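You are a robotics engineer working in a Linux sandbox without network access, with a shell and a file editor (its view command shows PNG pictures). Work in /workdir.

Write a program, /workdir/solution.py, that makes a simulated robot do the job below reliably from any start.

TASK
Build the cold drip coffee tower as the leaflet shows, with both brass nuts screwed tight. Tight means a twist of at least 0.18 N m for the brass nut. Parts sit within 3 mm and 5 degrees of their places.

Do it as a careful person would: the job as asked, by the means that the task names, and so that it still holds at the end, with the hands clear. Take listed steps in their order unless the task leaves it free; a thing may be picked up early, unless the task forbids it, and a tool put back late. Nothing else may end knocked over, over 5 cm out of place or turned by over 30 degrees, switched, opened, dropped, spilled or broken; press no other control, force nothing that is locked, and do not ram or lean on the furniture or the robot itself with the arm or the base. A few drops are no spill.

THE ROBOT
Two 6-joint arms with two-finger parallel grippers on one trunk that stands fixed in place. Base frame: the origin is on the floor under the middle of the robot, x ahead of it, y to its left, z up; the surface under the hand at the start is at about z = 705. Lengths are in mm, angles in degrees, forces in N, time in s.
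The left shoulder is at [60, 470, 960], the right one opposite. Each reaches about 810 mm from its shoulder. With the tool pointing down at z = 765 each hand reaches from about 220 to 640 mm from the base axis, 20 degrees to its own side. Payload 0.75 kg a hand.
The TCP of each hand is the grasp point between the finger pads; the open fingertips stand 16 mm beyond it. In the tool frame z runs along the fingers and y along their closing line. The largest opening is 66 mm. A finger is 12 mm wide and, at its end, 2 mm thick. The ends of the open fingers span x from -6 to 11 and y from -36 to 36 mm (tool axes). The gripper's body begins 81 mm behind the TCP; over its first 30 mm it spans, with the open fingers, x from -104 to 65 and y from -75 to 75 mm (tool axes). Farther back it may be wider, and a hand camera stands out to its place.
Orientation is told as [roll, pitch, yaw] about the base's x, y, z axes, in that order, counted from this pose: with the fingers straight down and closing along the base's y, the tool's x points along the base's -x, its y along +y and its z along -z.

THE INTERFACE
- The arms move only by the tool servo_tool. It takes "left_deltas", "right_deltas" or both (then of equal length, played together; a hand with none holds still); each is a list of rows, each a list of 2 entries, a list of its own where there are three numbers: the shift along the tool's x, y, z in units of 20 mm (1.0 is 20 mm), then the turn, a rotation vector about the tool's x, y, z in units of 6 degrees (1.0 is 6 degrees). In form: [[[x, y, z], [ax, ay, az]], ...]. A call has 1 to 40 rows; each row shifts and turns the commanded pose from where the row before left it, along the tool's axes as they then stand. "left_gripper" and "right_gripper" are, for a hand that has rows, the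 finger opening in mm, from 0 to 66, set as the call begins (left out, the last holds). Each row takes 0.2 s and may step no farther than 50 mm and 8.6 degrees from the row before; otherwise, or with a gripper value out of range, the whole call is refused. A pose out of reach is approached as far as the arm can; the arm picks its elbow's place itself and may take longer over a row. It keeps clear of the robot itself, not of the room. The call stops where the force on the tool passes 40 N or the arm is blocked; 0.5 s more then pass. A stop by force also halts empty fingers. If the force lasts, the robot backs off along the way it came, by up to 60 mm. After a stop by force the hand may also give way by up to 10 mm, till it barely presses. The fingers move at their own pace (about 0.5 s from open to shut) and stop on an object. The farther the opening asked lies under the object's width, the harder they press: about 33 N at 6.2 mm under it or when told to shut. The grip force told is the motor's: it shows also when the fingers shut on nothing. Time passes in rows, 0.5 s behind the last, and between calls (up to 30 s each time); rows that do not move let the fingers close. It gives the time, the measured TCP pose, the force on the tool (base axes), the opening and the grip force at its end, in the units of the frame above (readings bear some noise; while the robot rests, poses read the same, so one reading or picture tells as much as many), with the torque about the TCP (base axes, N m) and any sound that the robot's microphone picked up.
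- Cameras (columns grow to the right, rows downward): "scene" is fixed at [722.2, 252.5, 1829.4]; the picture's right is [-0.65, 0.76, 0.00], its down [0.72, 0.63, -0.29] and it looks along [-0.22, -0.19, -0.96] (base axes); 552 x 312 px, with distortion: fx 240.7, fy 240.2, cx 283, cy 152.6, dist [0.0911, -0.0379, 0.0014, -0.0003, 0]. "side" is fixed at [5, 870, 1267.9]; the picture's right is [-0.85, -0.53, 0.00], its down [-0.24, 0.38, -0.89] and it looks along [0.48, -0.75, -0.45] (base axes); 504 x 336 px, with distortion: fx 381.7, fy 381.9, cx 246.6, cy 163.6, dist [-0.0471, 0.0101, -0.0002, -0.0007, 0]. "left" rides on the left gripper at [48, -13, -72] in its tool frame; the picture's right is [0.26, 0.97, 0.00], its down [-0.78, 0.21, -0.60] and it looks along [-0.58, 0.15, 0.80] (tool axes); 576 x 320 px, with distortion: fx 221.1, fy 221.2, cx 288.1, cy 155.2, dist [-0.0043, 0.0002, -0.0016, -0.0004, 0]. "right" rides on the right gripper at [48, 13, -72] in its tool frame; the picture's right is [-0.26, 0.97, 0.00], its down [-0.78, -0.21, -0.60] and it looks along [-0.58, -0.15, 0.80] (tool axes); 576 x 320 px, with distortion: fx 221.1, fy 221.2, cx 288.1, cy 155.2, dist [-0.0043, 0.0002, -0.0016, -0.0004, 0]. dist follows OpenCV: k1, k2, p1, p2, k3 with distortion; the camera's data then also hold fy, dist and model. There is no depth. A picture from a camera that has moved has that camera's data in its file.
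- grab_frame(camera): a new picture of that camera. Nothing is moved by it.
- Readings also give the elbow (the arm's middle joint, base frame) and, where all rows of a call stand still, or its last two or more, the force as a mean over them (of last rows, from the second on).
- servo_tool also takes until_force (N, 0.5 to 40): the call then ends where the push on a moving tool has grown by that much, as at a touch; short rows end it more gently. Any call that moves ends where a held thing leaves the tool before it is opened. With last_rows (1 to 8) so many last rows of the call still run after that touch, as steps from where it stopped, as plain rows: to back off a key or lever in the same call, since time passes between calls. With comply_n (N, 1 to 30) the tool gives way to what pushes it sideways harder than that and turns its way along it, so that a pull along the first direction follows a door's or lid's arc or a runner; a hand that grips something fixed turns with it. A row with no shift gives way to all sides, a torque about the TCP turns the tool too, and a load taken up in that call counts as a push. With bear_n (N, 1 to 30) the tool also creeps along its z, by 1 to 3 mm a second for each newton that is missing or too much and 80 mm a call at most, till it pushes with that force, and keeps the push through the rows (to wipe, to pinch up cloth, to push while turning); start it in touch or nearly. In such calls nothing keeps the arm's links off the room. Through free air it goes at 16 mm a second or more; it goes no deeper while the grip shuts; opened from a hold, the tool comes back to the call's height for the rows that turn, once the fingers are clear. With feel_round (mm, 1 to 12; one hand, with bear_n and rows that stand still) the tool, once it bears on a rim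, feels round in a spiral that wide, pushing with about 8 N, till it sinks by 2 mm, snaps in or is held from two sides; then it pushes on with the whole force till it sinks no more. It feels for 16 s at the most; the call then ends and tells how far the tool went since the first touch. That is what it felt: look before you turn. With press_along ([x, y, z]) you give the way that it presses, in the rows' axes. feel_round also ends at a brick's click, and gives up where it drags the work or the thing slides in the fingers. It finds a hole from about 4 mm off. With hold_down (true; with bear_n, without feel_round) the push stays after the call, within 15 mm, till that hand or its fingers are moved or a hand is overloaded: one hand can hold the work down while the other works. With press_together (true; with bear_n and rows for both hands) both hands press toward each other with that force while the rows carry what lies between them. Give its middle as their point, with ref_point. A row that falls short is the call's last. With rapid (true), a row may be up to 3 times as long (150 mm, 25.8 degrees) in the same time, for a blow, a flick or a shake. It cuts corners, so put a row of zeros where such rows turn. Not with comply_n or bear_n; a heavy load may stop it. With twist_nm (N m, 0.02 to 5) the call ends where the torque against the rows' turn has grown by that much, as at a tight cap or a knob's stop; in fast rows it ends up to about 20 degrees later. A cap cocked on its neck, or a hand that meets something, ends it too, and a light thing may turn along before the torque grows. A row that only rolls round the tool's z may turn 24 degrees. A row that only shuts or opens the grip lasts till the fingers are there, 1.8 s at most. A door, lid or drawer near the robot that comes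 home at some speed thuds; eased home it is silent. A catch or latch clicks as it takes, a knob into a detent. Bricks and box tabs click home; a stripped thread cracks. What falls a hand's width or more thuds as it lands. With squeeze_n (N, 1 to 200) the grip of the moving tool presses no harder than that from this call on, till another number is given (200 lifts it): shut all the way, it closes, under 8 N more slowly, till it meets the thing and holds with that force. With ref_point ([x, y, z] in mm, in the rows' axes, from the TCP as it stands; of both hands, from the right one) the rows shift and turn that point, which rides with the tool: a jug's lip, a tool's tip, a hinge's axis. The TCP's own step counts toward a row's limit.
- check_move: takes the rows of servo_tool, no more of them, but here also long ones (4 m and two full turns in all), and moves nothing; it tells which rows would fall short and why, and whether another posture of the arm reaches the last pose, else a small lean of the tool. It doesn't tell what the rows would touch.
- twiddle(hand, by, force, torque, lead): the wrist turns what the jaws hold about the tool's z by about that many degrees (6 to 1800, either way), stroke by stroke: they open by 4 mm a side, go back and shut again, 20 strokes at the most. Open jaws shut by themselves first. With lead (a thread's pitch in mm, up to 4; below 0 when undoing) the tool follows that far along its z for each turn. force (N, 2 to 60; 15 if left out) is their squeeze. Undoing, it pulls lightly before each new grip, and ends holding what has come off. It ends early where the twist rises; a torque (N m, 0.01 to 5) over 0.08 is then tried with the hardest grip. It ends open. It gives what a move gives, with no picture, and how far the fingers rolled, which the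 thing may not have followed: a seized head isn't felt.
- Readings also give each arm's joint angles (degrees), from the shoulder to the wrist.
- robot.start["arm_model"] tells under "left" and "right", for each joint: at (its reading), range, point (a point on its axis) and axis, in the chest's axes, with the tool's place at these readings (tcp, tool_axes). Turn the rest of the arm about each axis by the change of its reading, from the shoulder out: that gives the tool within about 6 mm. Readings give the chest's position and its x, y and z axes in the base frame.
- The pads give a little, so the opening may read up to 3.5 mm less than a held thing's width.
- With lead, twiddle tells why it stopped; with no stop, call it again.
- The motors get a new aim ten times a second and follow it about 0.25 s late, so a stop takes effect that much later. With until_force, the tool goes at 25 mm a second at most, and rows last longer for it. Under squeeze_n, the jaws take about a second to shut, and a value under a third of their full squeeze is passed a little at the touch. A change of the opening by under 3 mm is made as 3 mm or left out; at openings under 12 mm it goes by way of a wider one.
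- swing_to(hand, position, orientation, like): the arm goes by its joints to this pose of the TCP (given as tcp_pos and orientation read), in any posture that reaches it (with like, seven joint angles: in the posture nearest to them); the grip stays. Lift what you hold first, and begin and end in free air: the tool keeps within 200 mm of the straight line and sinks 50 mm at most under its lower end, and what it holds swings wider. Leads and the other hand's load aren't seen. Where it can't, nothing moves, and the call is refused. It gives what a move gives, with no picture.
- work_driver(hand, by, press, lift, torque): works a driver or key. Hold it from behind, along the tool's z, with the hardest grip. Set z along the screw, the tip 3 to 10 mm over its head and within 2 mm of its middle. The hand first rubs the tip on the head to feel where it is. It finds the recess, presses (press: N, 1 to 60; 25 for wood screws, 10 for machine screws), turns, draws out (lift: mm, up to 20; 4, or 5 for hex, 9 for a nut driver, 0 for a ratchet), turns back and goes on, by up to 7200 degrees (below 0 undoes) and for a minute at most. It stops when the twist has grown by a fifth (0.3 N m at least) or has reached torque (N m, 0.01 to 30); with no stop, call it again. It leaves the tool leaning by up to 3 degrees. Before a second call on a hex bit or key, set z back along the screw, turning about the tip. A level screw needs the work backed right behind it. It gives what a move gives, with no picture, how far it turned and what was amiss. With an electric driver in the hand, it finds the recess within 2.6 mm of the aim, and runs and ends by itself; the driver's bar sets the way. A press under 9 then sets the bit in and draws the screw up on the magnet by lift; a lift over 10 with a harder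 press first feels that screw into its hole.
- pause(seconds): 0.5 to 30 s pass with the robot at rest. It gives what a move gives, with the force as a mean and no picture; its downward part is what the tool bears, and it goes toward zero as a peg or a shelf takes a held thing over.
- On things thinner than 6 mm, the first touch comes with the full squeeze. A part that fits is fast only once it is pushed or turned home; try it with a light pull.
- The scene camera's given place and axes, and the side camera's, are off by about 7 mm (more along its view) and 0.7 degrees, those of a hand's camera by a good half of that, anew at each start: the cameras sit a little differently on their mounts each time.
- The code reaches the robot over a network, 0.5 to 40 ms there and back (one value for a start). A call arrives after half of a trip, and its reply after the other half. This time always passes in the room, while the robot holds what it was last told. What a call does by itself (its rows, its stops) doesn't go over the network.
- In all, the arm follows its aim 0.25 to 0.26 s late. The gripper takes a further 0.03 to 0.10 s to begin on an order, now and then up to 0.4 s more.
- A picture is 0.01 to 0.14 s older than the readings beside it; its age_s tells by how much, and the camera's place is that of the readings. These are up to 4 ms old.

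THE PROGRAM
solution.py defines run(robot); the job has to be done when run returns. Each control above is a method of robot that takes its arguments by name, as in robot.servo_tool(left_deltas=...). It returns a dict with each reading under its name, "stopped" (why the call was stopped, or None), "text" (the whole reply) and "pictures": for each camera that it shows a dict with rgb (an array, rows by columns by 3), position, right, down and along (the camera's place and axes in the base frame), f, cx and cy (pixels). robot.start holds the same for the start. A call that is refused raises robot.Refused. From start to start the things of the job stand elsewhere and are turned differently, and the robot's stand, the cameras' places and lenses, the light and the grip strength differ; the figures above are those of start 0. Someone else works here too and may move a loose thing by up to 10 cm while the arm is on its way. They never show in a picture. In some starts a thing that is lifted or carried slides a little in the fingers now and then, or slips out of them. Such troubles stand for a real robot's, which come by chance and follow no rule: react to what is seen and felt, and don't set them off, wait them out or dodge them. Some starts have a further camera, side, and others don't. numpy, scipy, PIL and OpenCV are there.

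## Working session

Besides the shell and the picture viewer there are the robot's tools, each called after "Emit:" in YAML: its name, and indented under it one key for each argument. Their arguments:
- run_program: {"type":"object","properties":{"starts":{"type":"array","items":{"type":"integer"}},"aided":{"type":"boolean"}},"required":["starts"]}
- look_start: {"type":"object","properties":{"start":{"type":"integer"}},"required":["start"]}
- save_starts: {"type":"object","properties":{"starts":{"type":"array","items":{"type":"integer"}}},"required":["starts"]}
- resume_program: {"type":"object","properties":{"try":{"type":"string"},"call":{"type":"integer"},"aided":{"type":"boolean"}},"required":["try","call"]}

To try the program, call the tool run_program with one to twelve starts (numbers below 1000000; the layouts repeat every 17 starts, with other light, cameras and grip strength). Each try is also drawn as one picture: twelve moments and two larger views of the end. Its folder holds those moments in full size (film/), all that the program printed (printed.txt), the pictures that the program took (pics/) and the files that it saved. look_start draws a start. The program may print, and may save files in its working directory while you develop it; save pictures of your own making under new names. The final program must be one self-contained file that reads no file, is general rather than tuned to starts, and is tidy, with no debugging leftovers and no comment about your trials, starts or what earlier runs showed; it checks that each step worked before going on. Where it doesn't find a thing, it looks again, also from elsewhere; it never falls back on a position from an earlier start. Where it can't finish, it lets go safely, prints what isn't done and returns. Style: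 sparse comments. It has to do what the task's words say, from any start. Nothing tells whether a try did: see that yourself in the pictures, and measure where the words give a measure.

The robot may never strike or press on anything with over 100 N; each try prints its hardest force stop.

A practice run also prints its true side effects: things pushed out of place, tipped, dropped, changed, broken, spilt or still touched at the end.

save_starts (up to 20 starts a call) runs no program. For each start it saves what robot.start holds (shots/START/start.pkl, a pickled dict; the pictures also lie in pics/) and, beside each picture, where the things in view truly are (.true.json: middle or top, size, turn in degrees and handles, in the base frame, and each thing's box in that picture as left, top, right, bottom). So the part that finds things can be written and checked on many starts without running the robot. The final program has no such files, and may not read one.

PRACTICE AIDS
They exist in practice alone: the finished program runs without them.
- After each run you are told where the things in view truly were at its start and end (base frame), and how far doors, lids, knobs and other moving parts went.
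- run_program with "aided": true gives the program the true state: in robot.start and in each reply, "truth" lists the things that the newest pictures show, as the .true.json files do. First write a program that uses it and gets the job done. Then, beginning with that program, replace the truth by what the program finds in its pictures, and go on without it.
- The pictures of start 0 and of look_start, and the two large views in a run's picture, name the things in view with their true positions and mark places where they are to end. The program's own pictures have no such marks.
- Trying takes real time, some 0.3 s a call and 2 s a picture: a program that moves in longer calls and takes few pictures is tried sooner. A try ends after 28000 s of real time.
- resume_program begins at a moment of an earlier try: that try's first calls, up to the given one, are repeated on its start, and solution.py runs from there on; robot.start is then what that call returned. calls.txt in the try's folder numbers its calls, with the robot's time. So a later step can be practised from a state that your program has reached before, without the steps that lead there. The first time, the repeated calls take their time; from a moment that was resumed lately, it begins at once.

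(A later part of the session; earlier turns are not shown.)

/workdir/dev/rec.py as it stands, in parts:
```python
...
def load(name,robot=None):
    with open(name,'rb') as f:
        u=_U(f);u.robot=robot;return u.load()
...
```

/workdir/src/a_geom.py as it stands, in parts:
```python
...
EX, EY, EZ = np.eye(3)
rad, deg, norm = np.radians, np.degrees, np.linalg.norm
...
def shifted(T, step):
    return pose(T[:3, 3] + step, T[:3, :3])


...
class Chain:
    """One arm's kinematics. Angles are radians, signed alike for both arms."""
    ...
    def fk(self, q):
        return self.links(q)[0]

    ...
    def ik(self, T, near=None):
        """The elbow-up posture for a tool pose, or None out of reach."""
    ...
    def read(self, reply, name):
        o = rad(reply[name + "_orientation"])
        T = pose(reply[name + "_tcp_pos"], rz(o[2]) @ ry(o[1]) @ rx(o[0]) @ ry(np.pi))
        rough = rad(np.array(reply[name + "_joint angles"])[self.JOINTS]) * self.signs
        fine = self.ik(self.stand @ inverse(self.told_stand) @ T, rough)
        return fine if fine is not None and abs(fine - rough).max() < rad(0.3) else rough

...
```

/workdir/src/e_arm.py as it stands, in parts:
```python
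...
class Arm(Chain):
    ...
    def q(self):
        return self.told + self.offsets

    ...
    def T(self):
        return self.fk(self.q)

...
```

Emit:
run_program:
  starts: [85,86,89,90,92,98,99,100,101]

```text
start 85: the program ran to its end; ended at 1395 s after 820 calls; force stops 0; side effects: none; picture: runs/035_start85/film.png
truly, at the start (base frame, mm): amber jar middle [630.0, 236.0, 745.0], turned -84.0 degrees; jar strainer middle [486.0, 442.0, 719.0], turned 34.0 degrees; grounds cup middle [365.0, 391.0, 746.0], turned 162.0 degrees; stemmed filter middle [335.0, 285.0, 747.0], turned -166.0 degrees; drip spreader middle [513.0, 351.0, 721.0], turned 73.0 degrees; water tank middle [642.0, 139.0, 742.0], turned 143.0 degrees; needle valve middle [348.0, -260.0, 764.0], turned -88.0 degrees; tank lid middle [329.0, -336.0, 721.0], turned 145.0 degrees; tower shelf middle [594.0, -335.0, 719.0], turned -93.0 degrees; brass sleeve middle [433.0, -248.0, 756.0], turned -88.0 degrees; tower shelf middle [513.0, -330.0, 719.0], turned -88.0 degrees; brass sleeve middle [436.0, -363.0, 756.0], turned -88.0 degrees; brass nut middle [611.0, -189.0, 713.0], turned -128.0 degrees; brass nut middle [392.0, -417.0, 722.0], turned 147.0 degrees; tower parts board middle [475.0, -331.0, 719.0], turned -88.0 degrees; drip tower base middle [522.0, -10.0, 817.0], turned -90.0 degrees
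truly, at the end (base frame, mm): amber jar middle [345.0, -11.0, 757.0], turned -87.0 degrees; jar strainer middle [345.0, -11.0, 789.0], turned -10.0 degrees; grounds cup middle [344.0, -11.0, 836.0], turned 133.0 degrees; stemmed filter middle [345.0, -11.0, 857.0], turned -169.0 degrees; drip spreader middle [344.0, -11.0, 869.0], turned 122.0 degrees; water tank middle [346.0, -11.0, 937.0], turned 112.0 degrees; needle valve middle [346.0, -11.0, 946.0], turned -73.0 degrees; tank lid middle [346.0, -11.0, 975.0], turned 116.0 degrees; tower shelf middle [345.0, -11.0, 909.0], turned -91.0 degrees; brass sleeve middle [346.0, 64.0, 862.0], turned -91.0 degrees; tower shelf middle [345.0, -12.0, 815.0], turned -91.0 degrees; brass sleeve middle [344.0, -86.0, 862.0], turned -72.0 degrees; brass nut middle [344.0, -87.0, 922.0], turned -167.0 degrees; brass nut middle [346.0, 63.0, 922.0], turned -166.0 degrees; teal gym shorts middle [420.0, -683.0, 740.0], its own corners (two of the hem, then the upper outer ends) [[469.0, -694.0, 706.0], [464.0, -577.0, 706.0], [353.0, -564.0, 710.0], [330.0, -712.0, 707.0]], the middle of its top edge [399.0, -606.0, 706.0], 18% lying open; tower parts board middle [475.0, -331.0, 719.0], turned -88.0 degrees
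truly, parts that move: coffee mill crank turns from 0 (shut) to 360 (open) degrees: 0 at the start, 0 to 0 on the way, 0 at the end

start 86: the program ran to its end; ended at 609 s after 334 calls; force stops 0; side effects: none; picture: runs/035_start86/film.png
truly, at the start (base frame, mm): amber jar middle [536.0, 46.0, 736.0], turned 78.0 degrees; jar strainer middle [406.0, 375.0, 722.0], turned -144.0 degrees; grounds cup middle [540.0, 251.0, 746.0], turned 167.0 degrees; stemmed filter middle [513.0, 395.0, 743.0], turned -175.0 degrees; drip spreader middle [240.0, 325.0, 721.0], turned 104.0 degrees; water tank middle [384.0, 183.0, 751.0], turned -140.0 degrees; needle valve middle [258.0, -295.0, 764.0], turned -87.0 degrees; tank lid middle [231.0, -393.0, 721.0], turned 9.0 degrees; tower shelf middle [531.0, -446.0, 719.0], turned -88.0 degrees; brass sleeve middle [342.0, -281.0, 756.0], turned -87.0 degrees; tower shelf middle [416.0, -448.0, 719.0], turned -88.0 degrees; brass sleeve middle [348.0, -396.0, 756.0], turned -87.0 degrees; brass nut middle [444.0, -282.0, 722.0], turned 176.0 degrees; brass nut middle [351.0, -478.0, 722.0], turned -129.0 degrees; tower parts board middle [386.0, -364.0, 719.0], turned -87.0 degrees; drip tower base middle [422.0, -60.0, 817.0], turned -90.0 degrees
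truly, at the end (base frame, mm): amber jar middle [351.0, -23.0, 757.0], turned 109.0 degrees; jar strainer middle [350.0, -23.0, 789.0], turned -173.0 degrees; grounds cup middle [350.0, -24.0, 836.0], turned -132.0 degrees; stemmed filter middle [629.0, 472.0, 718.0], turned 104.0 degrees; drip spreader middle [240.0, 325.0, 721.0], turned 104.0 degrees; water tank middle [384.0, 183.0, 751.0], turned -140.0 degrees; needle valve middle [258.0, -295.0, 764.0], turned -87.0 degrees; tank lid middle [231.0, -393.0, 721.0], turned 9.0 degrees; tower shelf middle [350.0, -23.0, 815.0], turned 91.0 degrees; brass sleeve middle [342.0, -281.0, 756.0], turned -87.0 degrees; tower shelf middle [416.0, -448.0, 719.0], turned -88.0 degrees; brass sleeve middle [348.0, -396.0, 756.0], turned -87.0 degrees; brass nut middle [444.0, -282.0, 722.0], turned 176.0 degrees; brass nut middle [351.0, -478.0, 722.0], turned -129.0 degrees; teal gym shorts middle [320.0, -733.0, 740.0], its own corners (two of the hem, then the upper outer ends) [[369.0, -744.0, 706.0], [364.0, -627.0, 706.0], [253.0, -614.0, 710.0], [230.0, -762.0, 707.0]], the middle of its top edge [299.0, -656.0, 706.0], 18% lying open; tower parts board middle [386.0, -364.0, 719.0], turned -87.0 degrees
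truly, parts that move: coffee mill crank turns from 0 (shut) to 360 (open) degrees: 0 at the start, 0 to 0 on the way, 0 at the end
Stopped: no grasp takes the filter to the tower. Not done: filter, spreader, sleeve, sleeve, shelf, nut, nut, tank, valve, lid

start 89: the program ran to its end; ended at 1317 s after 775 calls; force stops 0; side effects: none; picture: runs/035_start89/film.png
truly, at the start (base frame, mm): amber jar middle [525.0, 240.0, 745.0], turned 107.0 degrees; jar strainer middle [307.0, 481.0, 722.0], turned 101.0 degrees; grounds cup middle [496.0, 377.0, 746.0], turned 59.0 degrees; stemmed filter middle [422.0, 415.0, 747.0], turned -177.0 degrees; drip spreader middle [221.0, 427.0, 720.0], turned 9.0 degrees; water tank middle [400.0, 192.0, 742.0], turned -151.0 degrees; needle valve middle [268.0, -185.0, 764.0], turned -81.0 degrees; tank lid middle [220.0, -252.0, 718.0], turned -167.0 degrees; tower shelf middle [539.0, -185.0, 719.0], turned 124.0 degrees; brass sleeve middle [351.0, -162.0, 756.0], turned -81.0 degrees; tower shelf middle [441.0, -233.0, 719.0], turned -81.0 degrees; brass sleeve middle [369.0, -275.0, 756.0], turned -81.0 degrees; brass nut middle [317.0, -268.0, 722.0], turned 27.0 degrees; brass nut middle [348.0, -411.0, 713.0], turned 178.0 degrees; drip tower base middle [422.0, 40.0, 817.0], turned -90.0 degrees; tower parts board middle [404.0, -239.0, 719.0], turned -81.0 degrees
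truly, at the end (base frame, mm): amber jar middle [347.0, 0.0, 757.0], turned 163.0 degrees; jar strainer middle [347.0, 1.0, 789.0], turned 6.0 degrees; grounds cup middle [345.0, 1.0, 836.0], turned 108.0 degrees; stemmed filter middle [345.0, 2.0, 857.0], turned -131.0 degrees; drip spreader middle [345.0, 1.0, 869.0], turned -166.0 degrees; water tank middle [347.0, 0.0, 937.0], turned -136.0 degrees; needle valve middle [347.0, 0.0, 946.0], turned -155.0 degrees; tank lid middle [346.0, 0.0, 975.0], turned 69.0 degrees; tower shelf middle [346.0, 1.0, 815.0], turned -90.0 degrees; brass sleeve middle [346.0, 76.0, 862.0], turned -94.0 degrees; tower shelf middle [346.0, 0.0, 909.0], turned -90.0 degrees; brass sleeve middle [347.0, -75.0, 862.0], turned -81.0 degrees; brass nut middle [346.0, 76.0, 922.0], turned 59.0 degrees; brass nut middle [347.0, -74.0, 922.0], turned -99.0 degrees; teal gym shorts middle [320.0, -633.0, 740.0], its own corners (two of the hem, then the upper outer ends) [[369.0, -644.0, 706.0], [364.0, -527.0, 706.0], [253.0, -514.0, 710.0], [230.0, -662.0, 707.0]], the middle of its top edge [299.0, -556.0, 706.0], 18% lying open; coffee mill crank middle [540.0, -687.0, 903.0], turned to 0.0 degrees (shut 0.0, open 360.0)
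truly, parts that move: coffee mill crank turns from 0 (shut) to 360 (open) degrees: 0 at the start, 0 to 0 on the way, 0 at the end

start 90: the program ran to its end; ended at 1480 s after 872 calls; force stops 0; side effects: none; picture: runs/035_start90/film.png
truly, at the start (base frame, mm): amber jar middle [469.0, 237.0, 745.0], turned -69.0 degrees; jar strainer middle [438.0, 413.0, 722.0], turned 17.0 degrees; grounds cup middle [601.0, 384.0, 746.0], turned 87.0 degrees; stemmed filter middle [497.0, 323.0, 747.0], turned 164.0 degrees; drip spreader middle [289.0, 340.0, 721.0], turned 27.0 degrees; water tank middle [581.0, 123.0, 742.0], turned -6.0 degrees; needle valve middle [322.0, -250.0, 764.0], turned -90.0 degrees; tank lid middle [288.0, -335.0, 721.0], turned -141.0 degrees; tower shelf middle [595.0, -381.0, 719.0], turned 97.0 degrees; brass sleeve middle [407.0, -240.0, 756.0], turned -90.0 degrees; tower shelf middle [485.0, -325.0, 719.0], turned -90.0 degrees; brass sleeve middle [407.0, -355.0, 756.0], turned -90.0 degrees; brass nut middle [316.0, -430.0, 722.0], turned -131.0 degrees; brass nut middle [364.0, -230.0, 722.0], turned 136.0 degrees; drip tower base middle [472.0, -10.0, 817.0], turned -90.0 degrees; glassware board middle [450.0, 293.0, 709.0], turned -88.0 degrees
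truly, at the end (base frame, mm): amber jar middle [349.0, -19.0, 757.0], turned -68.0 degrees; jar strainer middle [349.0, -18.0, 789.0], turned -10.0 degrees; grounds cup middle [348.0, -18.0, 836.0], turned 121.0 degrees; stemmed filter middle [348.0, -17.0, 857.0], turned 150.0 degrees; drip spreader middle [348.0, -17.0, 869.0], turned 117.0 degrees; water tank middle [348.0, -19.0, 937.0], turned -16.0 degrees; needle valve middle [349.0, -19.0, 946.0], turned -87.0 degrees; tank lid middle [348.0, -19.0, 975.0], turned 173.0 degrees; tower shelf middle [348.0, -18.0, 815.0], turned -90.0 degrees; brass sleeve middle [348.0, -93.0, 862.0], turned -91.0 degrees; tower shelf middle [348.0, -19.0, 909.0], turned -90.0 degrees; brass sleeve middle [349.0, 56.0, 862.0], turned -2.0 degrees; brass nut middle [349.0, 57.0, 922.0], turned -144.0 degrees; brass nut middle [349.0, -93.0, 922.0], turned 46.0 degrees; teal gym shorts middle [370.0, -683.0, 740.0], its own corners (two of the hem, then the upper outer ends) [[419.0, -694.0, 706.0], [414.0, -577.0, 706.0], [303.0, -564.0, 710.0], [280.0, -712.0, 707.0]], the middle of its top edge [349.0, -606.0, 706.0], 18% lying open; tower parts board middle [447.0, -325.0, 719.0], turned -90.0 degrees
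truly, parts that move: coffee mill crank turns from 0 (shut) to 360 (open) degrees: 0 at the start, 0 to 0 on the way, 0 at the end; coffee mill drawer slides from 0 (shut) to 75 (open) mm: 0 at the start, 0 to 0 on the way, 0 at the end

start 92: the program ran to its end; ended at 1284 s after 740 calls; force stops 0; side effects: none; picture: runs/035_start92/film.png
truly, at the start (base frame, mm): amber jar middle [535.0, 241.0, 745.0], turned 21.0 degrees; jar strainer middle [363.0, 335.0, 722.0], turned 67.0 degrees; grounds cup middle [260.0, 394.0, 737.0], turned 146.0 degrees; stemmed filter middle [491.0, 445.0, 743.0], turned -64.0 degrees; drip spreader middle [266.0, 258.0, 719.0], turned -72.0 degrees; water tank middle [596.0, 51.0, 742.0], turned 94.0 degrees; needle valve middle [322.0, -250.0, 764.0], turned -90.0 degrees; tank lid middle [400.0, -421.0, 721.0], turned 90.0 degrees; tower shelf middle [572.0, -325.0, 719.0], turned -90.0 degrees; brass sleeve middle [407.0, -240.0, 756.0], turned -90.0 degrees; tower shelf middle [485.0, -325.0, 719.0], turned -90.0 degrees; brass sleeve middle [407.0, -355.0, 756.0], turned -90.0 degrees; brass nut middle [422.0, -285.0, 722.0], turned 14.0 degrees; brass nut middle [265.0, -375.0, 715.0], turned 141.0 degrees; tower parts board middle [447.0, -325.0, 719.0], turned -90.0 degrees; drip tower base middle [472.0, -10.0, 817.0], turned -90.0 degrees
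truly, at the end (base frame, mm): amber jar middle [343.0, -10.0, 757.0], turned 23.0 degrees; jar strainer middle [342.0, -10.0, 789.0], turned 19.0 degrees; grounds cup middle [342.0, -11.0, 836.0], turned 42.0 degrees; stemmed filter middle [342.0, -10.0, 857.0], turned -122.0 degrees; drip spreader middle [342.0, -10.0, 869.0], turned 85.0 degrees; water tank middle [342.0, -10.0, 937.0], turned 81.0 degrees; needle valve middle [343.0, -10.0, 946.0], turned -163.0 degrees; tank lid middle [343.0, -10.0, 975.0], turned -178.0 degrees; tower shelf middle [342.0, -10.0, 909.0], turned -89.0 degrees; brass sleeve middle [340.0, 65.0, 862.0], turned -90.0 degrees; tower shelf middle [342.0, -10.0, 815.0], turned -89.0 degrees; brass sleeve middle [344.0, -85.0, 862.0], turned -71.0 degrees; brass nut middle [341.0, 65.0, 922.0], turned -11.0 degrees; brass nut middle [344.0, -85.0, 922.0], turned -129.0 degrees; teal gym shorts middle [370.0, -683.0, 740.0], its own corners (two of the hem, then the upper outer ends) [[419.0, -694.0, 706.0], [414.0, -577.0, 706.0], [303.0, -564.0, 710.0], [280.0, -712.0, 707.0]], the middle of its top edge [349.0, -606.0, 706.0], 18% lying open; tower parts board middle [447.0, -325.0, 719.0], turned -90.0 degrees
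truly, parts that move: coffee mill crank turns from 0 (shut) to 360 (open) degrees: 0 at the start, 0 to 0 on the way, 0 at the end; coffee mill drawer slides from 0 (shut) to 75 (open) mm: 0 at the start, 0 to 0 on the way, 0 at the end

start 98: the program ran to its end; ended at 1316 s after 789 calls; force stops 0; side effects: none; picture: runs/035_start98/film.png
truly, at the start (base frame, mm): amber jar middle [489.0, 206.0, 736.0], turned -84.0 degrees; jar strainer middle [397.0, 412.0, 722.0], turned -42.0 degrees; grounds cup middle [506.0, 388.0, 746.0], turned -3.0 degrees; stemmed filter middle [299.0, 346.0, 747.0], turned 104.0 degrees; drip spreader middle [226.0, 241.0, 720.0], turned 139.0 degrees; water tank middle [409.0, 305.0, 751.0], turned -86.0 degrees; needle valve middle [269.0, -202.0, 764.0], turned -90.0 degrees; tank lid middle [221.0, -361.0, 721.0], turned -33.0 degrees; tower shelf middle [519.0, -277.0, 719.0], turned -90.0 degrees; brass sleeve middle [354.0, -192.0, 756.0], turned -90.0 degrees; tower shelf middle [432.0, -277.0, 719.0], turned -90.0 degrees; brass sleeve middle [354.0, -307.0, 756.0], turned -90.0 degrees; brass nut middle [305.0, -408.0, 717.0], turned -46.0 degrees; brass nut middle [354.0, -364.0, 722.0], turned -90.0 degrees; drip tower base middle [422.0, 40.0, 817.0], turned -90.0 degrees; tower parts board middle [394.0, -277.0, 719.0], turned -90.0 degrees
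truly, at the end (base frame, mm): amber jar middle [343.0, -10.0, 757.0], turned -83.0 degrees; jar strainer middle [343.0, -10.0, 789.0], turned 79.0 degrees; grounds cup middle [341.0, -9.0, 836.0], turned 42.0 degrees; stemmed filter middle [341.0, -8.0, 857.0], turned 180.0 degrees; drip spreader middle [341.0, -9.0, 869.0], turned -49.0 degrees; water tank middle [342.0, -10.0, 937.0], turned -148.0 degrees; needle valve middle [342.0, -10.0, 946.0], turned -150.0 degrees; tank lid middle [341.0, -9.0, 975.0], turned -166.0 degrees; tower shelf middle [342.0, -10.0, 815.0], turned -90.0 degrees; brass sleeve middle [342.0, 65.0, 862.0], turned -90.0 degrees; tower shelf middle [342.0, -10.0, 909.0], turned -90.0 degrees; brass sleeve middle [342.0, -85.0, 862.0], turned -2.0 degrees; brass nut middle [342.0, -84.0, 922.0], turned 77.0 degrees; brass nut middle [342.0, 66.0, 922.0], turned -74.0 degrees; teal gym shorts middle [320.0, -633.0, 740.0], its own corners (two of the hem, then the upper outer ends) [[369.0, -644.0, 706.0], [364.0, -527.0, 706.0], [253.0, -514.0, 710.0], [230.0, -662.0, 707.0]], the middle of its top edge [299.0, -556.0, 706.0], 18% lying open; coffee mill crank middle [540.0, -687.0, 903.0], turned to 0.0 degrees (shut 0.0, open 360.0)
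truly, parts that move: coffee mill crank turns from 0 (shut) to 360 (open) degrees: 0 at the start, 0 to 0 on the way, 0 at the end

start 99: the program ran to its end; ended at 15 s after 10 calls; force stops 0; side effects: none; picture: runs/035_start99/film.png
truly, at the start (base frame, mm): amber jar middle [535.0, -19.0, 736.0], turned -96.0 degrees; jar strainer middle [362.0, 218.0, 722.0], turned 81.0 degrees; grounds cup middle [475.0, 175.0, 746.0], turned 96.0 degrees; stemmed filter middle [317.0, 293.0, 747.0], turned 177.0 degrees; drip spreader middle [213.0, 181.0, 721.0], turned 78.0 degrees; water tank middle [408.0, 47.0, 742.0], turned -43.0 degrees; needle valve middle [260.0, -341.0, 764.0], turned -84.0 degrees; tank lid middle [277.0, -473.0, 721.0], turned -120.0 degrees; tower shelf middle [503.0, -356.0, 719.0], turned -88.0 degrees; brass sleeve middle [343.0, -323.0, 756.0], turned -84.0 degrees; tower shelf middle [429.0, -400.0, 719.0], turned -84.0 degrees; brass sleeve middle [354.0, -437.0, 756.0], turned -84.0 degrees; brass nut middle [294.0, -295.0, 722.0], turned 4.0 degrees; brass nut middle [239.0, -298.0, 722.0], turned -60.0 degrees; tower parts board middle [391.0, -403.0, 719.0], turned -84.0 degrees; drip tower base middle [422.0, -110.0, 817.0], turned -90.0 degrees
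truly, at the end (base frame, mm): amber jar middle [535.0, -19.0, 736.0], turned -96.0 degrees; jar strainer middle [362.0, 218.0, 722.0], turned 81.0 degrees; grounds cup middle [475.0, 175.0, 746.0], turned 96.0 degrees; stemmed filter middle [317.0, 293.0, 747.0], turned 177.0 degrees; drip spreader middle [213.0, 181.0, 721.0], turned 78.0 degrees; water tank middle [408.0, 47.0, 742.0], turned -43.0 degrees; needle valve middle [260.0, -341.0, 764.0], turned -84.0 degrees; tank lid middle [277.0, -473.0, 721.0], turned -120.0 degrees; tower shelf middle [503.0, -356.0, 719.0], turned -88.0 degrees; brass sleeve middle [343.0, -323.0, 756.0], turned -84.0 degrees; tower shelf middle [429.0, -400.0, 719.0], turned -84.0 degrees; brass sleeve middle [354.0, -437.0, 756.0], turned -84.0 degrees; brass nut middle [294.0, -295.0, 722.0], turned 4.0 degrees; brass nut middle [239.0, -298.0, 722.0], turned -60.0 degrees; tower parts board middle [391.0, -403.0, 719.0], turned -84.0 degrees; teal gym shorts middle [320.0, -783.0, 740.0], its own corners (two of the hem, then the upper outer ends) [[369.0, -794.0, 706.0], [364.0, -677.0, 706.0], [253.0, -664.0, 710.0], [230.0, -812.0, 707.0]], the middle of its top edge [299.0, -706.0, 706.0], 18% lying open
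Stopped: a pose is out of the left arm's reach. Not done: jar, strainer, shelf, cup, filter, spreader, sleeve, sleeve, shelf, nut, nut, tank, valve, lid

start 100: the program ran to its end; ended at 1340 s after 800 calls; force stops 0; side effects: none; picture: runs/035_start100/film.png
truly, at the start (base frame, mm): amber jar middle [598.0, 289.0, 745.0], turned 91.0 degrees; jar strainer middle [583.0, 470.0, 722.0], turned 14.0 degrees; grounds cup middle [560.0, 382.0, 746.0], turned 167.0 degrees; stemmed filter middle [268.0, 212.0, 742.0], turned -37.0 degrees; drip spreader middle [286.0, 471.0, 721.0], turned 55.0 degrees; water tank middle [590.0, 108.0, 742.0], turned -94.0 degrees; needle valve middle [322.0, -200.0, 764.0], turned -90.0 degrees; tank lid middle [281.0, -255.0, 721.0], turned -80.0 degrees; tower shelf middle [572.0, -275.0, 719.0], turned -90.0 degrees; brass sleeve middle [407.0, -190.0, 756.0], turned -90.0 degrees; tower shelf middle [478.0, -304.0, 719.0], turned 83.0 degrees; brass sleeve middle [407.0, -305.0, 756.0], turned -90.0 degrees; brass nut middle [478.0, -173.0, 722.0], turned -39.0 degrees; brass nut middle [350.0, -322.0, 722.0], turned 119.0 degrees; drip tower base middle [472.0, 40.0, 817.0], turned -90.0 degrees; tower parts board middle [447.0, -275.0, 719.0], turned -90.0 degrees
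truly, at the end (base frame, mm): amber jar middle [353.0, -21.0, 757.0], turned 136.0 degrees; jar strainer middle [353.0, -20.0, 789.0], turned 44.0 degrees; grounds cup middle [352.0, -19.0, 836.0], turned -154.0 degrees; stemmed filter middle [352.0, -18.0, 857.0], turned 74.0 degrees; drip spreader middle [352.0, -19.0, 869.0], turned -57.0 degrees; water tank middle [352.0, -19.0, 937.0], turned -110.0 degrees; needle valve middle [353.0, -19.0, 946.0], turned -148.0 degrees; tank lid middle [352.0, -20.0, 975.0], turned -138.0 degrees; tower shelf middle [352.0, -19.0, 909.0], turned -89.0 degrees; brass sleeve middle [353.0, -94.0, 862.0], turned -91.0 degrees; tower shelf middle [352.0, -20.0, 815.0], turned 90.0 degrees; brass sleeve middle [352.0, 55.0, 862.0], turned -74.0 degrees; brass nut middle [352.0, 55.0, 922.0], turned -34.0 degrees; brass nut middle [353.0, -95.0, 922.0], turned 129.0 degrees; teal gym shorts middle [370.0, -633.0, 740.0], its own corners (two of the hem, then the upper outer ends) [[419.0, -644.0, 706.0], [414.0, -527.0, 706.0], [303.0, -514.0, 710.0], [280.0, -662.0, 707.0]], the middle of its top edge [349.0, -556.0, 706.0], 18% lying open; coffee mill crank middle [590.0, -687.0, 903.0], turned to 0.0 degrees (shut 0.0, open 360.0)
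truly, parts that move: coffee mill crank turns from 0 (shut) to 360 (open) degrees: 0 at the start, 0 to 0 on the way, 0 at the end

start 101: the program ran to its end; ended at 1611 s after 930 calls; force stops 0; side effects: none; picture: runs/035_start101/film.png
truly, at the start (base frame, mm): amber jar middle [544.0, 166.0, 742.0], turned -42.0 degrees; jar strainer middle [481.0, 426.0, 722.0], turned -81.0 degrees; grounds cup middle [395.0, 408.0, 746.0], turned 79.0 degrees; stemmed filter middle [291.0, 276.0, 747.0], turned 69.0 degrees; drip spreader middle [262.0, 403.0, 718.0], turned 94.0 degrees; water tank middle [457.0, 245.0, 751.0], turned -90.0 degrees; needle valve middle [322.0, -250.0, 764.0], turned -90.0 degrees; tank lid middle [278.0, -358.0, 721.0], turned -60.0 degrees; tower shelf middle [570.0, -243.0, 719.0], turned 84.0 degrees; brass sleeve middle [407.0, -240.0, 756.0], turned -90.0 degrees; tower shelf middle [485.0, -325.0, 719.0], turned -90.0 degrees; brass sleeve middle [407.0, -355.0, 756.0], turned -90.0 degrees; brass nut middle [398.0, -460.0, 715.0], turned 176.0 degrees; brass nut middle [298.0, -429.0, 722.0], turned 174.0 degrees; drip tower base middle [472.0, -10.0, 817.0], turned -90.0 degrees; tower parts board middle [447.0, -325.0, 719.0], turned -90.0 degrees
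truly, at the end (base frame, mm): amber jar middle [344.0, -7.0, 757.0], turned -16.0 degrees; jar strainer middle [344.0, -8.0, 789.0], turned 173.0 degrees; grounds cup middle [343.0, -7.0, 836.0], turned 46.0 degrees; stemmed filter middle [342.0, -6.0, 857.0], turned 145.0 degrees; drip spreader middle [343.0, -6.0, 869.0], turned -80.0 degrees; water tank middle [344.0, -7.0, 937.0], turned -150.0 degrees; needle valve middle [344.0, -6.0, 946.0], turned -104.0 degrees; tank lid middle [344.0, -7.0, 975.0], turned -103.0 degrees; tower shelf middle [343.0, -7.0, 815.0], turned 91.0 degrees; brass sleeve middle [345.0, -82.0, 862.0], turned -91.0 degrees; tower shelf middle [344.0, -7.0, 909.0], turned -89.0 degrees; brass sleeve middle [342.0, 68.0, 862.0], turned 0.0 degrees; brass nut middle [345.0, -82.0, 922.0], turned -80.0 degrees; brass nut middle [342.0, 68.0, 922.0], turned 146.0 degrees; teal gym shorts middle [370.0, -683.0, 740.0], its own corners (two of the hem, then the upper outer ends) [[419.0, -694.0, 706.0], [414.0, -577.0, 706.0], [303.0, -564.0, 710.0], [280.0, -712.0, 707.0]], the middle of its top edge [349.0, -606.0, 706.0], 18% lying open; tower parts board middle [447.0, -325.0, 719.0], turned -90.0 degrees
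truly, parts that move: coffee mill crank turns from 0 (shut) to 360 (open) degrees: 0 at the start, 0 to 0 on the way, 0 at the end
```

```bash
cd /workdir && cp solution.py sol_035.py && ls runs/035_start99 runs/035_start86 && cat runs/035_start99/calls.txt | cut -c1-200; sed -n '195,340p' runs/035_start86/calls.txt | cut -c1-110 | awk 'NR<150' | head -150
```

```text
runs/035_start86:
calls.txt
film
film.png
pics
printed.txt
solution.py

runs/035_start99:
calls.txt
film
film.png
pics
printed.txt
solution.py
1 0.8 s swing_to
2 1.5 s swing_to
3 2.6 s servo_tool
4 3.3 s swing_to
5 4.4 s servo_tool
6 5.9 s servo_tool
7 11.5 s servo_tool
8 12.2 s swing_to
9 14.5 s servo_tool
10 15.2 s swing_to
195 383.1 s grab_frame
196 385.3 s servo_tool
197 385.3 s grab_frame
198 385.4 s grab_frame
199 387.1 s servo_tool
200 387.1 s grab_frame
201 387.2 s grab_frame
202 388.8 s servo_tool
203 388.8 s grab_frame
204 388.8 s grab_frame
205 390.5 s servo_tool
206 392.0 s servo_tool
207 392.0 s grab_frame
208 392.0 s grab_frame
209 393.6 s servo_tool
210 397.9 s servo_tool
211 398.6 s swing_to
212 401.5 s servo_tool
213 407.2 s servo_tool
214 407.9 s servo_tool
215 407.9 s grab_frame
216 409.6 s servo_tool
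217 410.9 s servo_tool
218 414.1 s servo_tool
219 416.0 s servo_tool
220 417.9 s servo_tool
221 418.6 s swing_to
222 419.4 s swing_to
223 420.7 s servo_tool
224 422.2 s servo_tool
225 422.9 s swing_to
226 424.0 s servo_tool
227 427.8 s servo_tool
228 427.8 s grab_frame
229 433.9 s servo_tool
230 433.9 s grab_frame
231 437.3 s servo_tool
232 437.3 s grab_frame
233 439.6 s servo_tool
234 439.6 s grab_frame
235 442.7 s servo_tool
236 449.5 s servo_tool
237 449.5 s grab_frame
238 452.3 s servo_tool
239 452.3 s grab_frame
240 455.1 s servo_tool
241 455.1 s grab_frame
242 460.1 s servo_tool
243 463.7 s servo_tool
244 463.7 s grab_frame
245 466.2 s servo_tool
246 466.2 s grab_frame
247 468.3 s servo_tool
248 468.3 s grab_frame
249 470.5 s servo_tool
250 470.5 s grab_frame
251 474.4 s servo_tool
252 474.4 s grab_frame
253 479.6 s servo_tool
254 479.6 s grab_frame
255 483.9 s servo_tool
256 483.9 s grab_frame
257 486.4 s servo_tool
258 486.4 s grab_frame
259 490.4 s servo_tool
260 490.4 s grab_frame
261 494.1 s servo_tool
262 494.1 s grab_frame
263 497.1 s servo_tool
264 497.1 s grab_frame
265 501.0 s servo_tool
266 501.0 s grab_frame
267 502.5 s servo_tool
268 503.2 s swing_to
269 504.0 s servo_tool
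270 507.5 s servo_tool
271 507.5 s grab_frame
272 510.1 s servo_tool
273 510.1 s grab_frame
274 512.0 s servo_tool
275 512.0 s grab_frame
276 514.3 s servo_tool
277 514.4 s grab_frame
278 518.3 s servo_tool
279 518.3 s grab_frame
280 523.5 s servo_tool
281 523.5 s grab_frame
282 527.6 s servo_tool
283 527.6 s grab_frame
284 530.4 s servo_tool
285 530.4 s grab_frame
286 534.5 s servo_tool
287 534.5 s grab_frame
288 538.0 s servo_tool
289 538.0 s grab_frame
290 541.0 s servo_tool
291 541.0 s grab_frame
292 544.9 s servo_tool
293 544.9 s grab_frame
294 554.6 s servo_tool
295 555.4 s swing_to
296 556.0 s servo_tool
297 559.8 s servo_tool
298 559.8 s grab_frame
299 563.8 s servo_tool
300 563.8 s grab_frame
301 571.2 s swing_to
302 572.3 s servo_tool
303 573.8 s servo_tool
304 574.5 s swing_to
305 575.5 s swing_to
306 576.6 s servo_tool
307 578.1 s servo_tool
308 578.8 s swing_to
309 579.8 s swing_to
310 580.9 s servo_tool
311 582.4 s servo_tool
312 583.1 s swing_to
313 584.0 s swing_to
314 585.1 s servo_tool
315 586.6 s servo_tool
316 587.3 s swing_to
317 588.2 s swing_to
318 589.4 s servo_tool
319 590.9 s servo_tool
320 591.6 s swing_to
321 592.5 s swing_to
322 593.7 s servo_tool
323 595.2 s servo_tool
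324 595.9 s swing_to
325 596.8 s swing_to
326 597.9 s servo_tool
327 599.4 s servo_tool
328 600.1 s swing_to
329 601.0 s swing_to
330 602.1 s servo_tool
331 603.6 s servo_tool
332 604.4 s swing_to
333 607.9 s servo_tool
334 608.6 s swing_to
```

Emit:
save_starts:
  starts: [99,86]

```text
shots/99: start.pkl, pics/000_scene.true.json, pics/000_right.true.json, pics/000_left.true.json, pics/000_side.true.json
shots/86: start.pkl, pics/000_scene.true.json, pics/000_right.true.json, pics/000_left.true.json, pics/000_side.true.json
```

View /workdir/runs/035_start86/film.png

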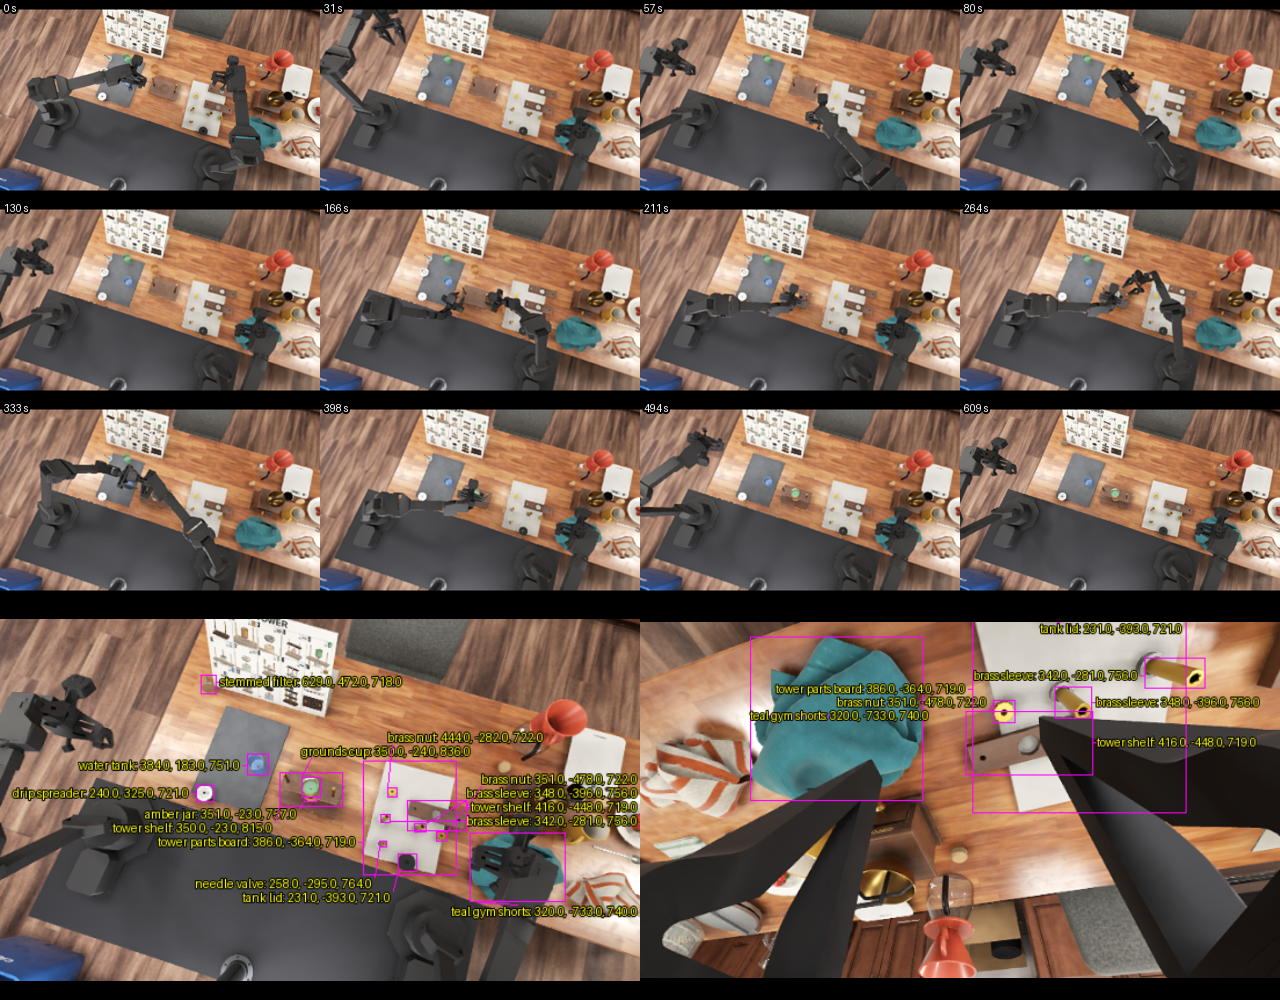

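```bash
cd /workdir && cat > tools/t99.py <<'EOF'
exec(open('/workdir/tools/load.py').read())
for f in sorted(glob.glob('/workdir/shots/*/start.pkl'),key=lambda f:int(f.split('/')[-2]))+sorted(glob.glob('/workdir/runs/03*/log.pkl')):
    S=pickle.load(open(f,'rb'));o=[]
    for h in('left','right'):
        c=Chain(S,h);q=c.read(S,h);T=c.fk(q);up=c.ik(shifted(T,max(1010-T[2,3],0)*EZ))
        o.append(f'{T[:3,3].round()} el {deg(q[2]-c.bend):.0f} -> {up is not None and round(deg(up[2]-c.bend))}')
    print(f.split('/')[-2],*o)
EOF
python tools/t99.py; ls runs/035_start86/pics | sed -n '60,140p' | tr '\n' ' '
```

```text
0 [384. 163. 960.] el 71 -> 63 [ 324. -141. 1032.] el 67 -> 67
1 [347.  60. 977.] el 50 -> 44 [ 381. -316. 1024.] el 85 -> 85
2 [396. 131. 952.] el 62 -> 53 [ 311. -169. 1044.] el 73 -> 73
3 [330. 127. 991.] el 69 -> 66 [ 369. -197. 1038.] el 69 -> 69
4 [ 333.  119. 1038.] el 59 -> 59 [ 333. -116. 1038.] el 58 -> 58
5 [ 284.   53. 1056.] el 44 -> 44 [ 454. -306.  967.] el 76 -> 70
6 [427. 247. 971.] el 75 -> 69 [ 347.  -56. 1003.] el 43 -> 42
7 [ 322.  146. 1029.] el 69 -> 69 [ 367. -199. 1001.] el 76 -> 74
8 [394. 134. 961.] el 62 -> 54 [ 385. -160.  984.] el 67 -> 63
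9 [ 336.  108. 1004.] el 62 -> 61 [ 355. -219.  955.] el 88 -> 80
10 [ 378.  235. 1012.] el 78 -> 78 [ 337. -104. 1036.] el 54 -> 54
11 [414. 226. 961.] el 76 -> 68 [ 390. -144.  955.] el 66 -> 58
12 [397. 326. 990.] el 88 -> 85 [343. -77. 971.] el 57 -> 50
13 [ 282.   66. 1052.] el 50 -> 50 [ 430. -249.  966.] el 75 -> 68
14 [287.  -4. 925.] el 47 -> 29 [ 376. -393.  959.] el 101 -> 94
15 [388. 153. 963.] el 68 -> 60 [ 312. -167. 1053.] el 71 -> 71
16 [409.  76. 956.] el 42 -> 29 [ 475. -369.  968.] el 76 -> 69
86 [341.  88. 973.] el 60 -> 54 [ 475. -360.  984.] el 73 -> 69
99 [352.  -0. 991.] el 9 -> False [ 318. -325.  967.] el 106 -> 100
080_right.png 097_left.json 097_left.png 098_right.json 098_right.png 108_left.json 108_left.png 120_left.json 120_left.png 121_right.json 121_right.png 124_left.json 124_left.png 125_right.json 125_right.png 128_left.json 128_left.png 129_right.json 129_right.png 132_left.json 132_left.png 133_right.json 133_right.png 141_left.json 141_left.png 151_left.json 151_left.png 152_right.json 152_right.png 155_left.json 155_left.png 156_right.json 156_right.png 158_left.json 158_left.png 159_right.json 159_right.png 161_left.json 161_left.png 162_right.json 162_right.png 165_left.json 165_left.png 166_right.json 166_right.png 177_right.json 177_right.png 188_right.json 188_right.png 189_left.json 189_left.png 191_right.json 191_right.png 192_left.json 192_left.png 196_right.json 196_right.png 197_left.json 197_left.png 200_right.json 200_right.png 201_left.json 201_left.png 203_right.json 203_right.png 204_left.json 204_left.png 207_right.json 207_right.png 208_left.json 208_left.png 218_left.json 218_left.png 227_left.json 227_left.png 228_right.json 228_right.png 230_left.json 230_left.png 231_right.json 231_right.png Traceback (most recent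 call last):
  File "/workdir/tools/t99.py", line 5, in <module>
    c=Chain(S,h);q=c.read(S,h);T=c.fk(q);up=c.ik(shifted(T,max(1010-T[2,3],0)*EZ))
  File "/workdir/src/a_geom.py", line 149, in __init__
    self.told_mount = inverse(tool) @ camera_pose(start["pictures"][name])
                                                  ~~~~~~~~~~~~~~~~~^^^^^^
KeyError: 'left'
```

```bash
cd /workdir && rm -f v/*.png; ls runs/035_start86/pics/*.png | tail -42 | xargs -n1 basename | tr '\n' ' '; python - <<'EOF'
import cv2,glob,numpy as np
F=sorted(glob.glob('/workdir/runs/035_start86/pics/*.png'))[-42:]
idx=[ -36,-35,-34,-33,-32,-31,-30,-29,-28,-4,-3,-2,-1,-5,-6]
ims=[]
for i in idx:
    im=cv2.imread(F[i]);cv2.putText(im,F[i][-16:],(5,20),0,.6,(0,255,255),2);ims.append(im)
cv2.imwrite('/workdir/v/a.png',np.vstack([np.hstack(ims[k:k+3]) for k in range(0,15,3)]))
EOF
```

```text
230_left.png 231_right.png 233_left.png 234_right.png 236_left.png 237_right.png 240_left.png 241_right.png 249_left.png 263_left.png 265_left.png 267_left.png 269_left.png 273_left.png 275_left.png 277_left.png 280_left.png 283_left.png 285_left.png 287_left.png 289_left.png 291_left.png 293_left.png 295_left.png 297_left.png 300_left.png 302_left.png 304_left.png 309_right.png 311_right.png 313_right.png 315_right.png 317_right.png 320_right.png 322_right.png 324_right.png 326_right.png 328_right.png 330_right.png 332_right.png 338_left.png 340_left.png 
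```

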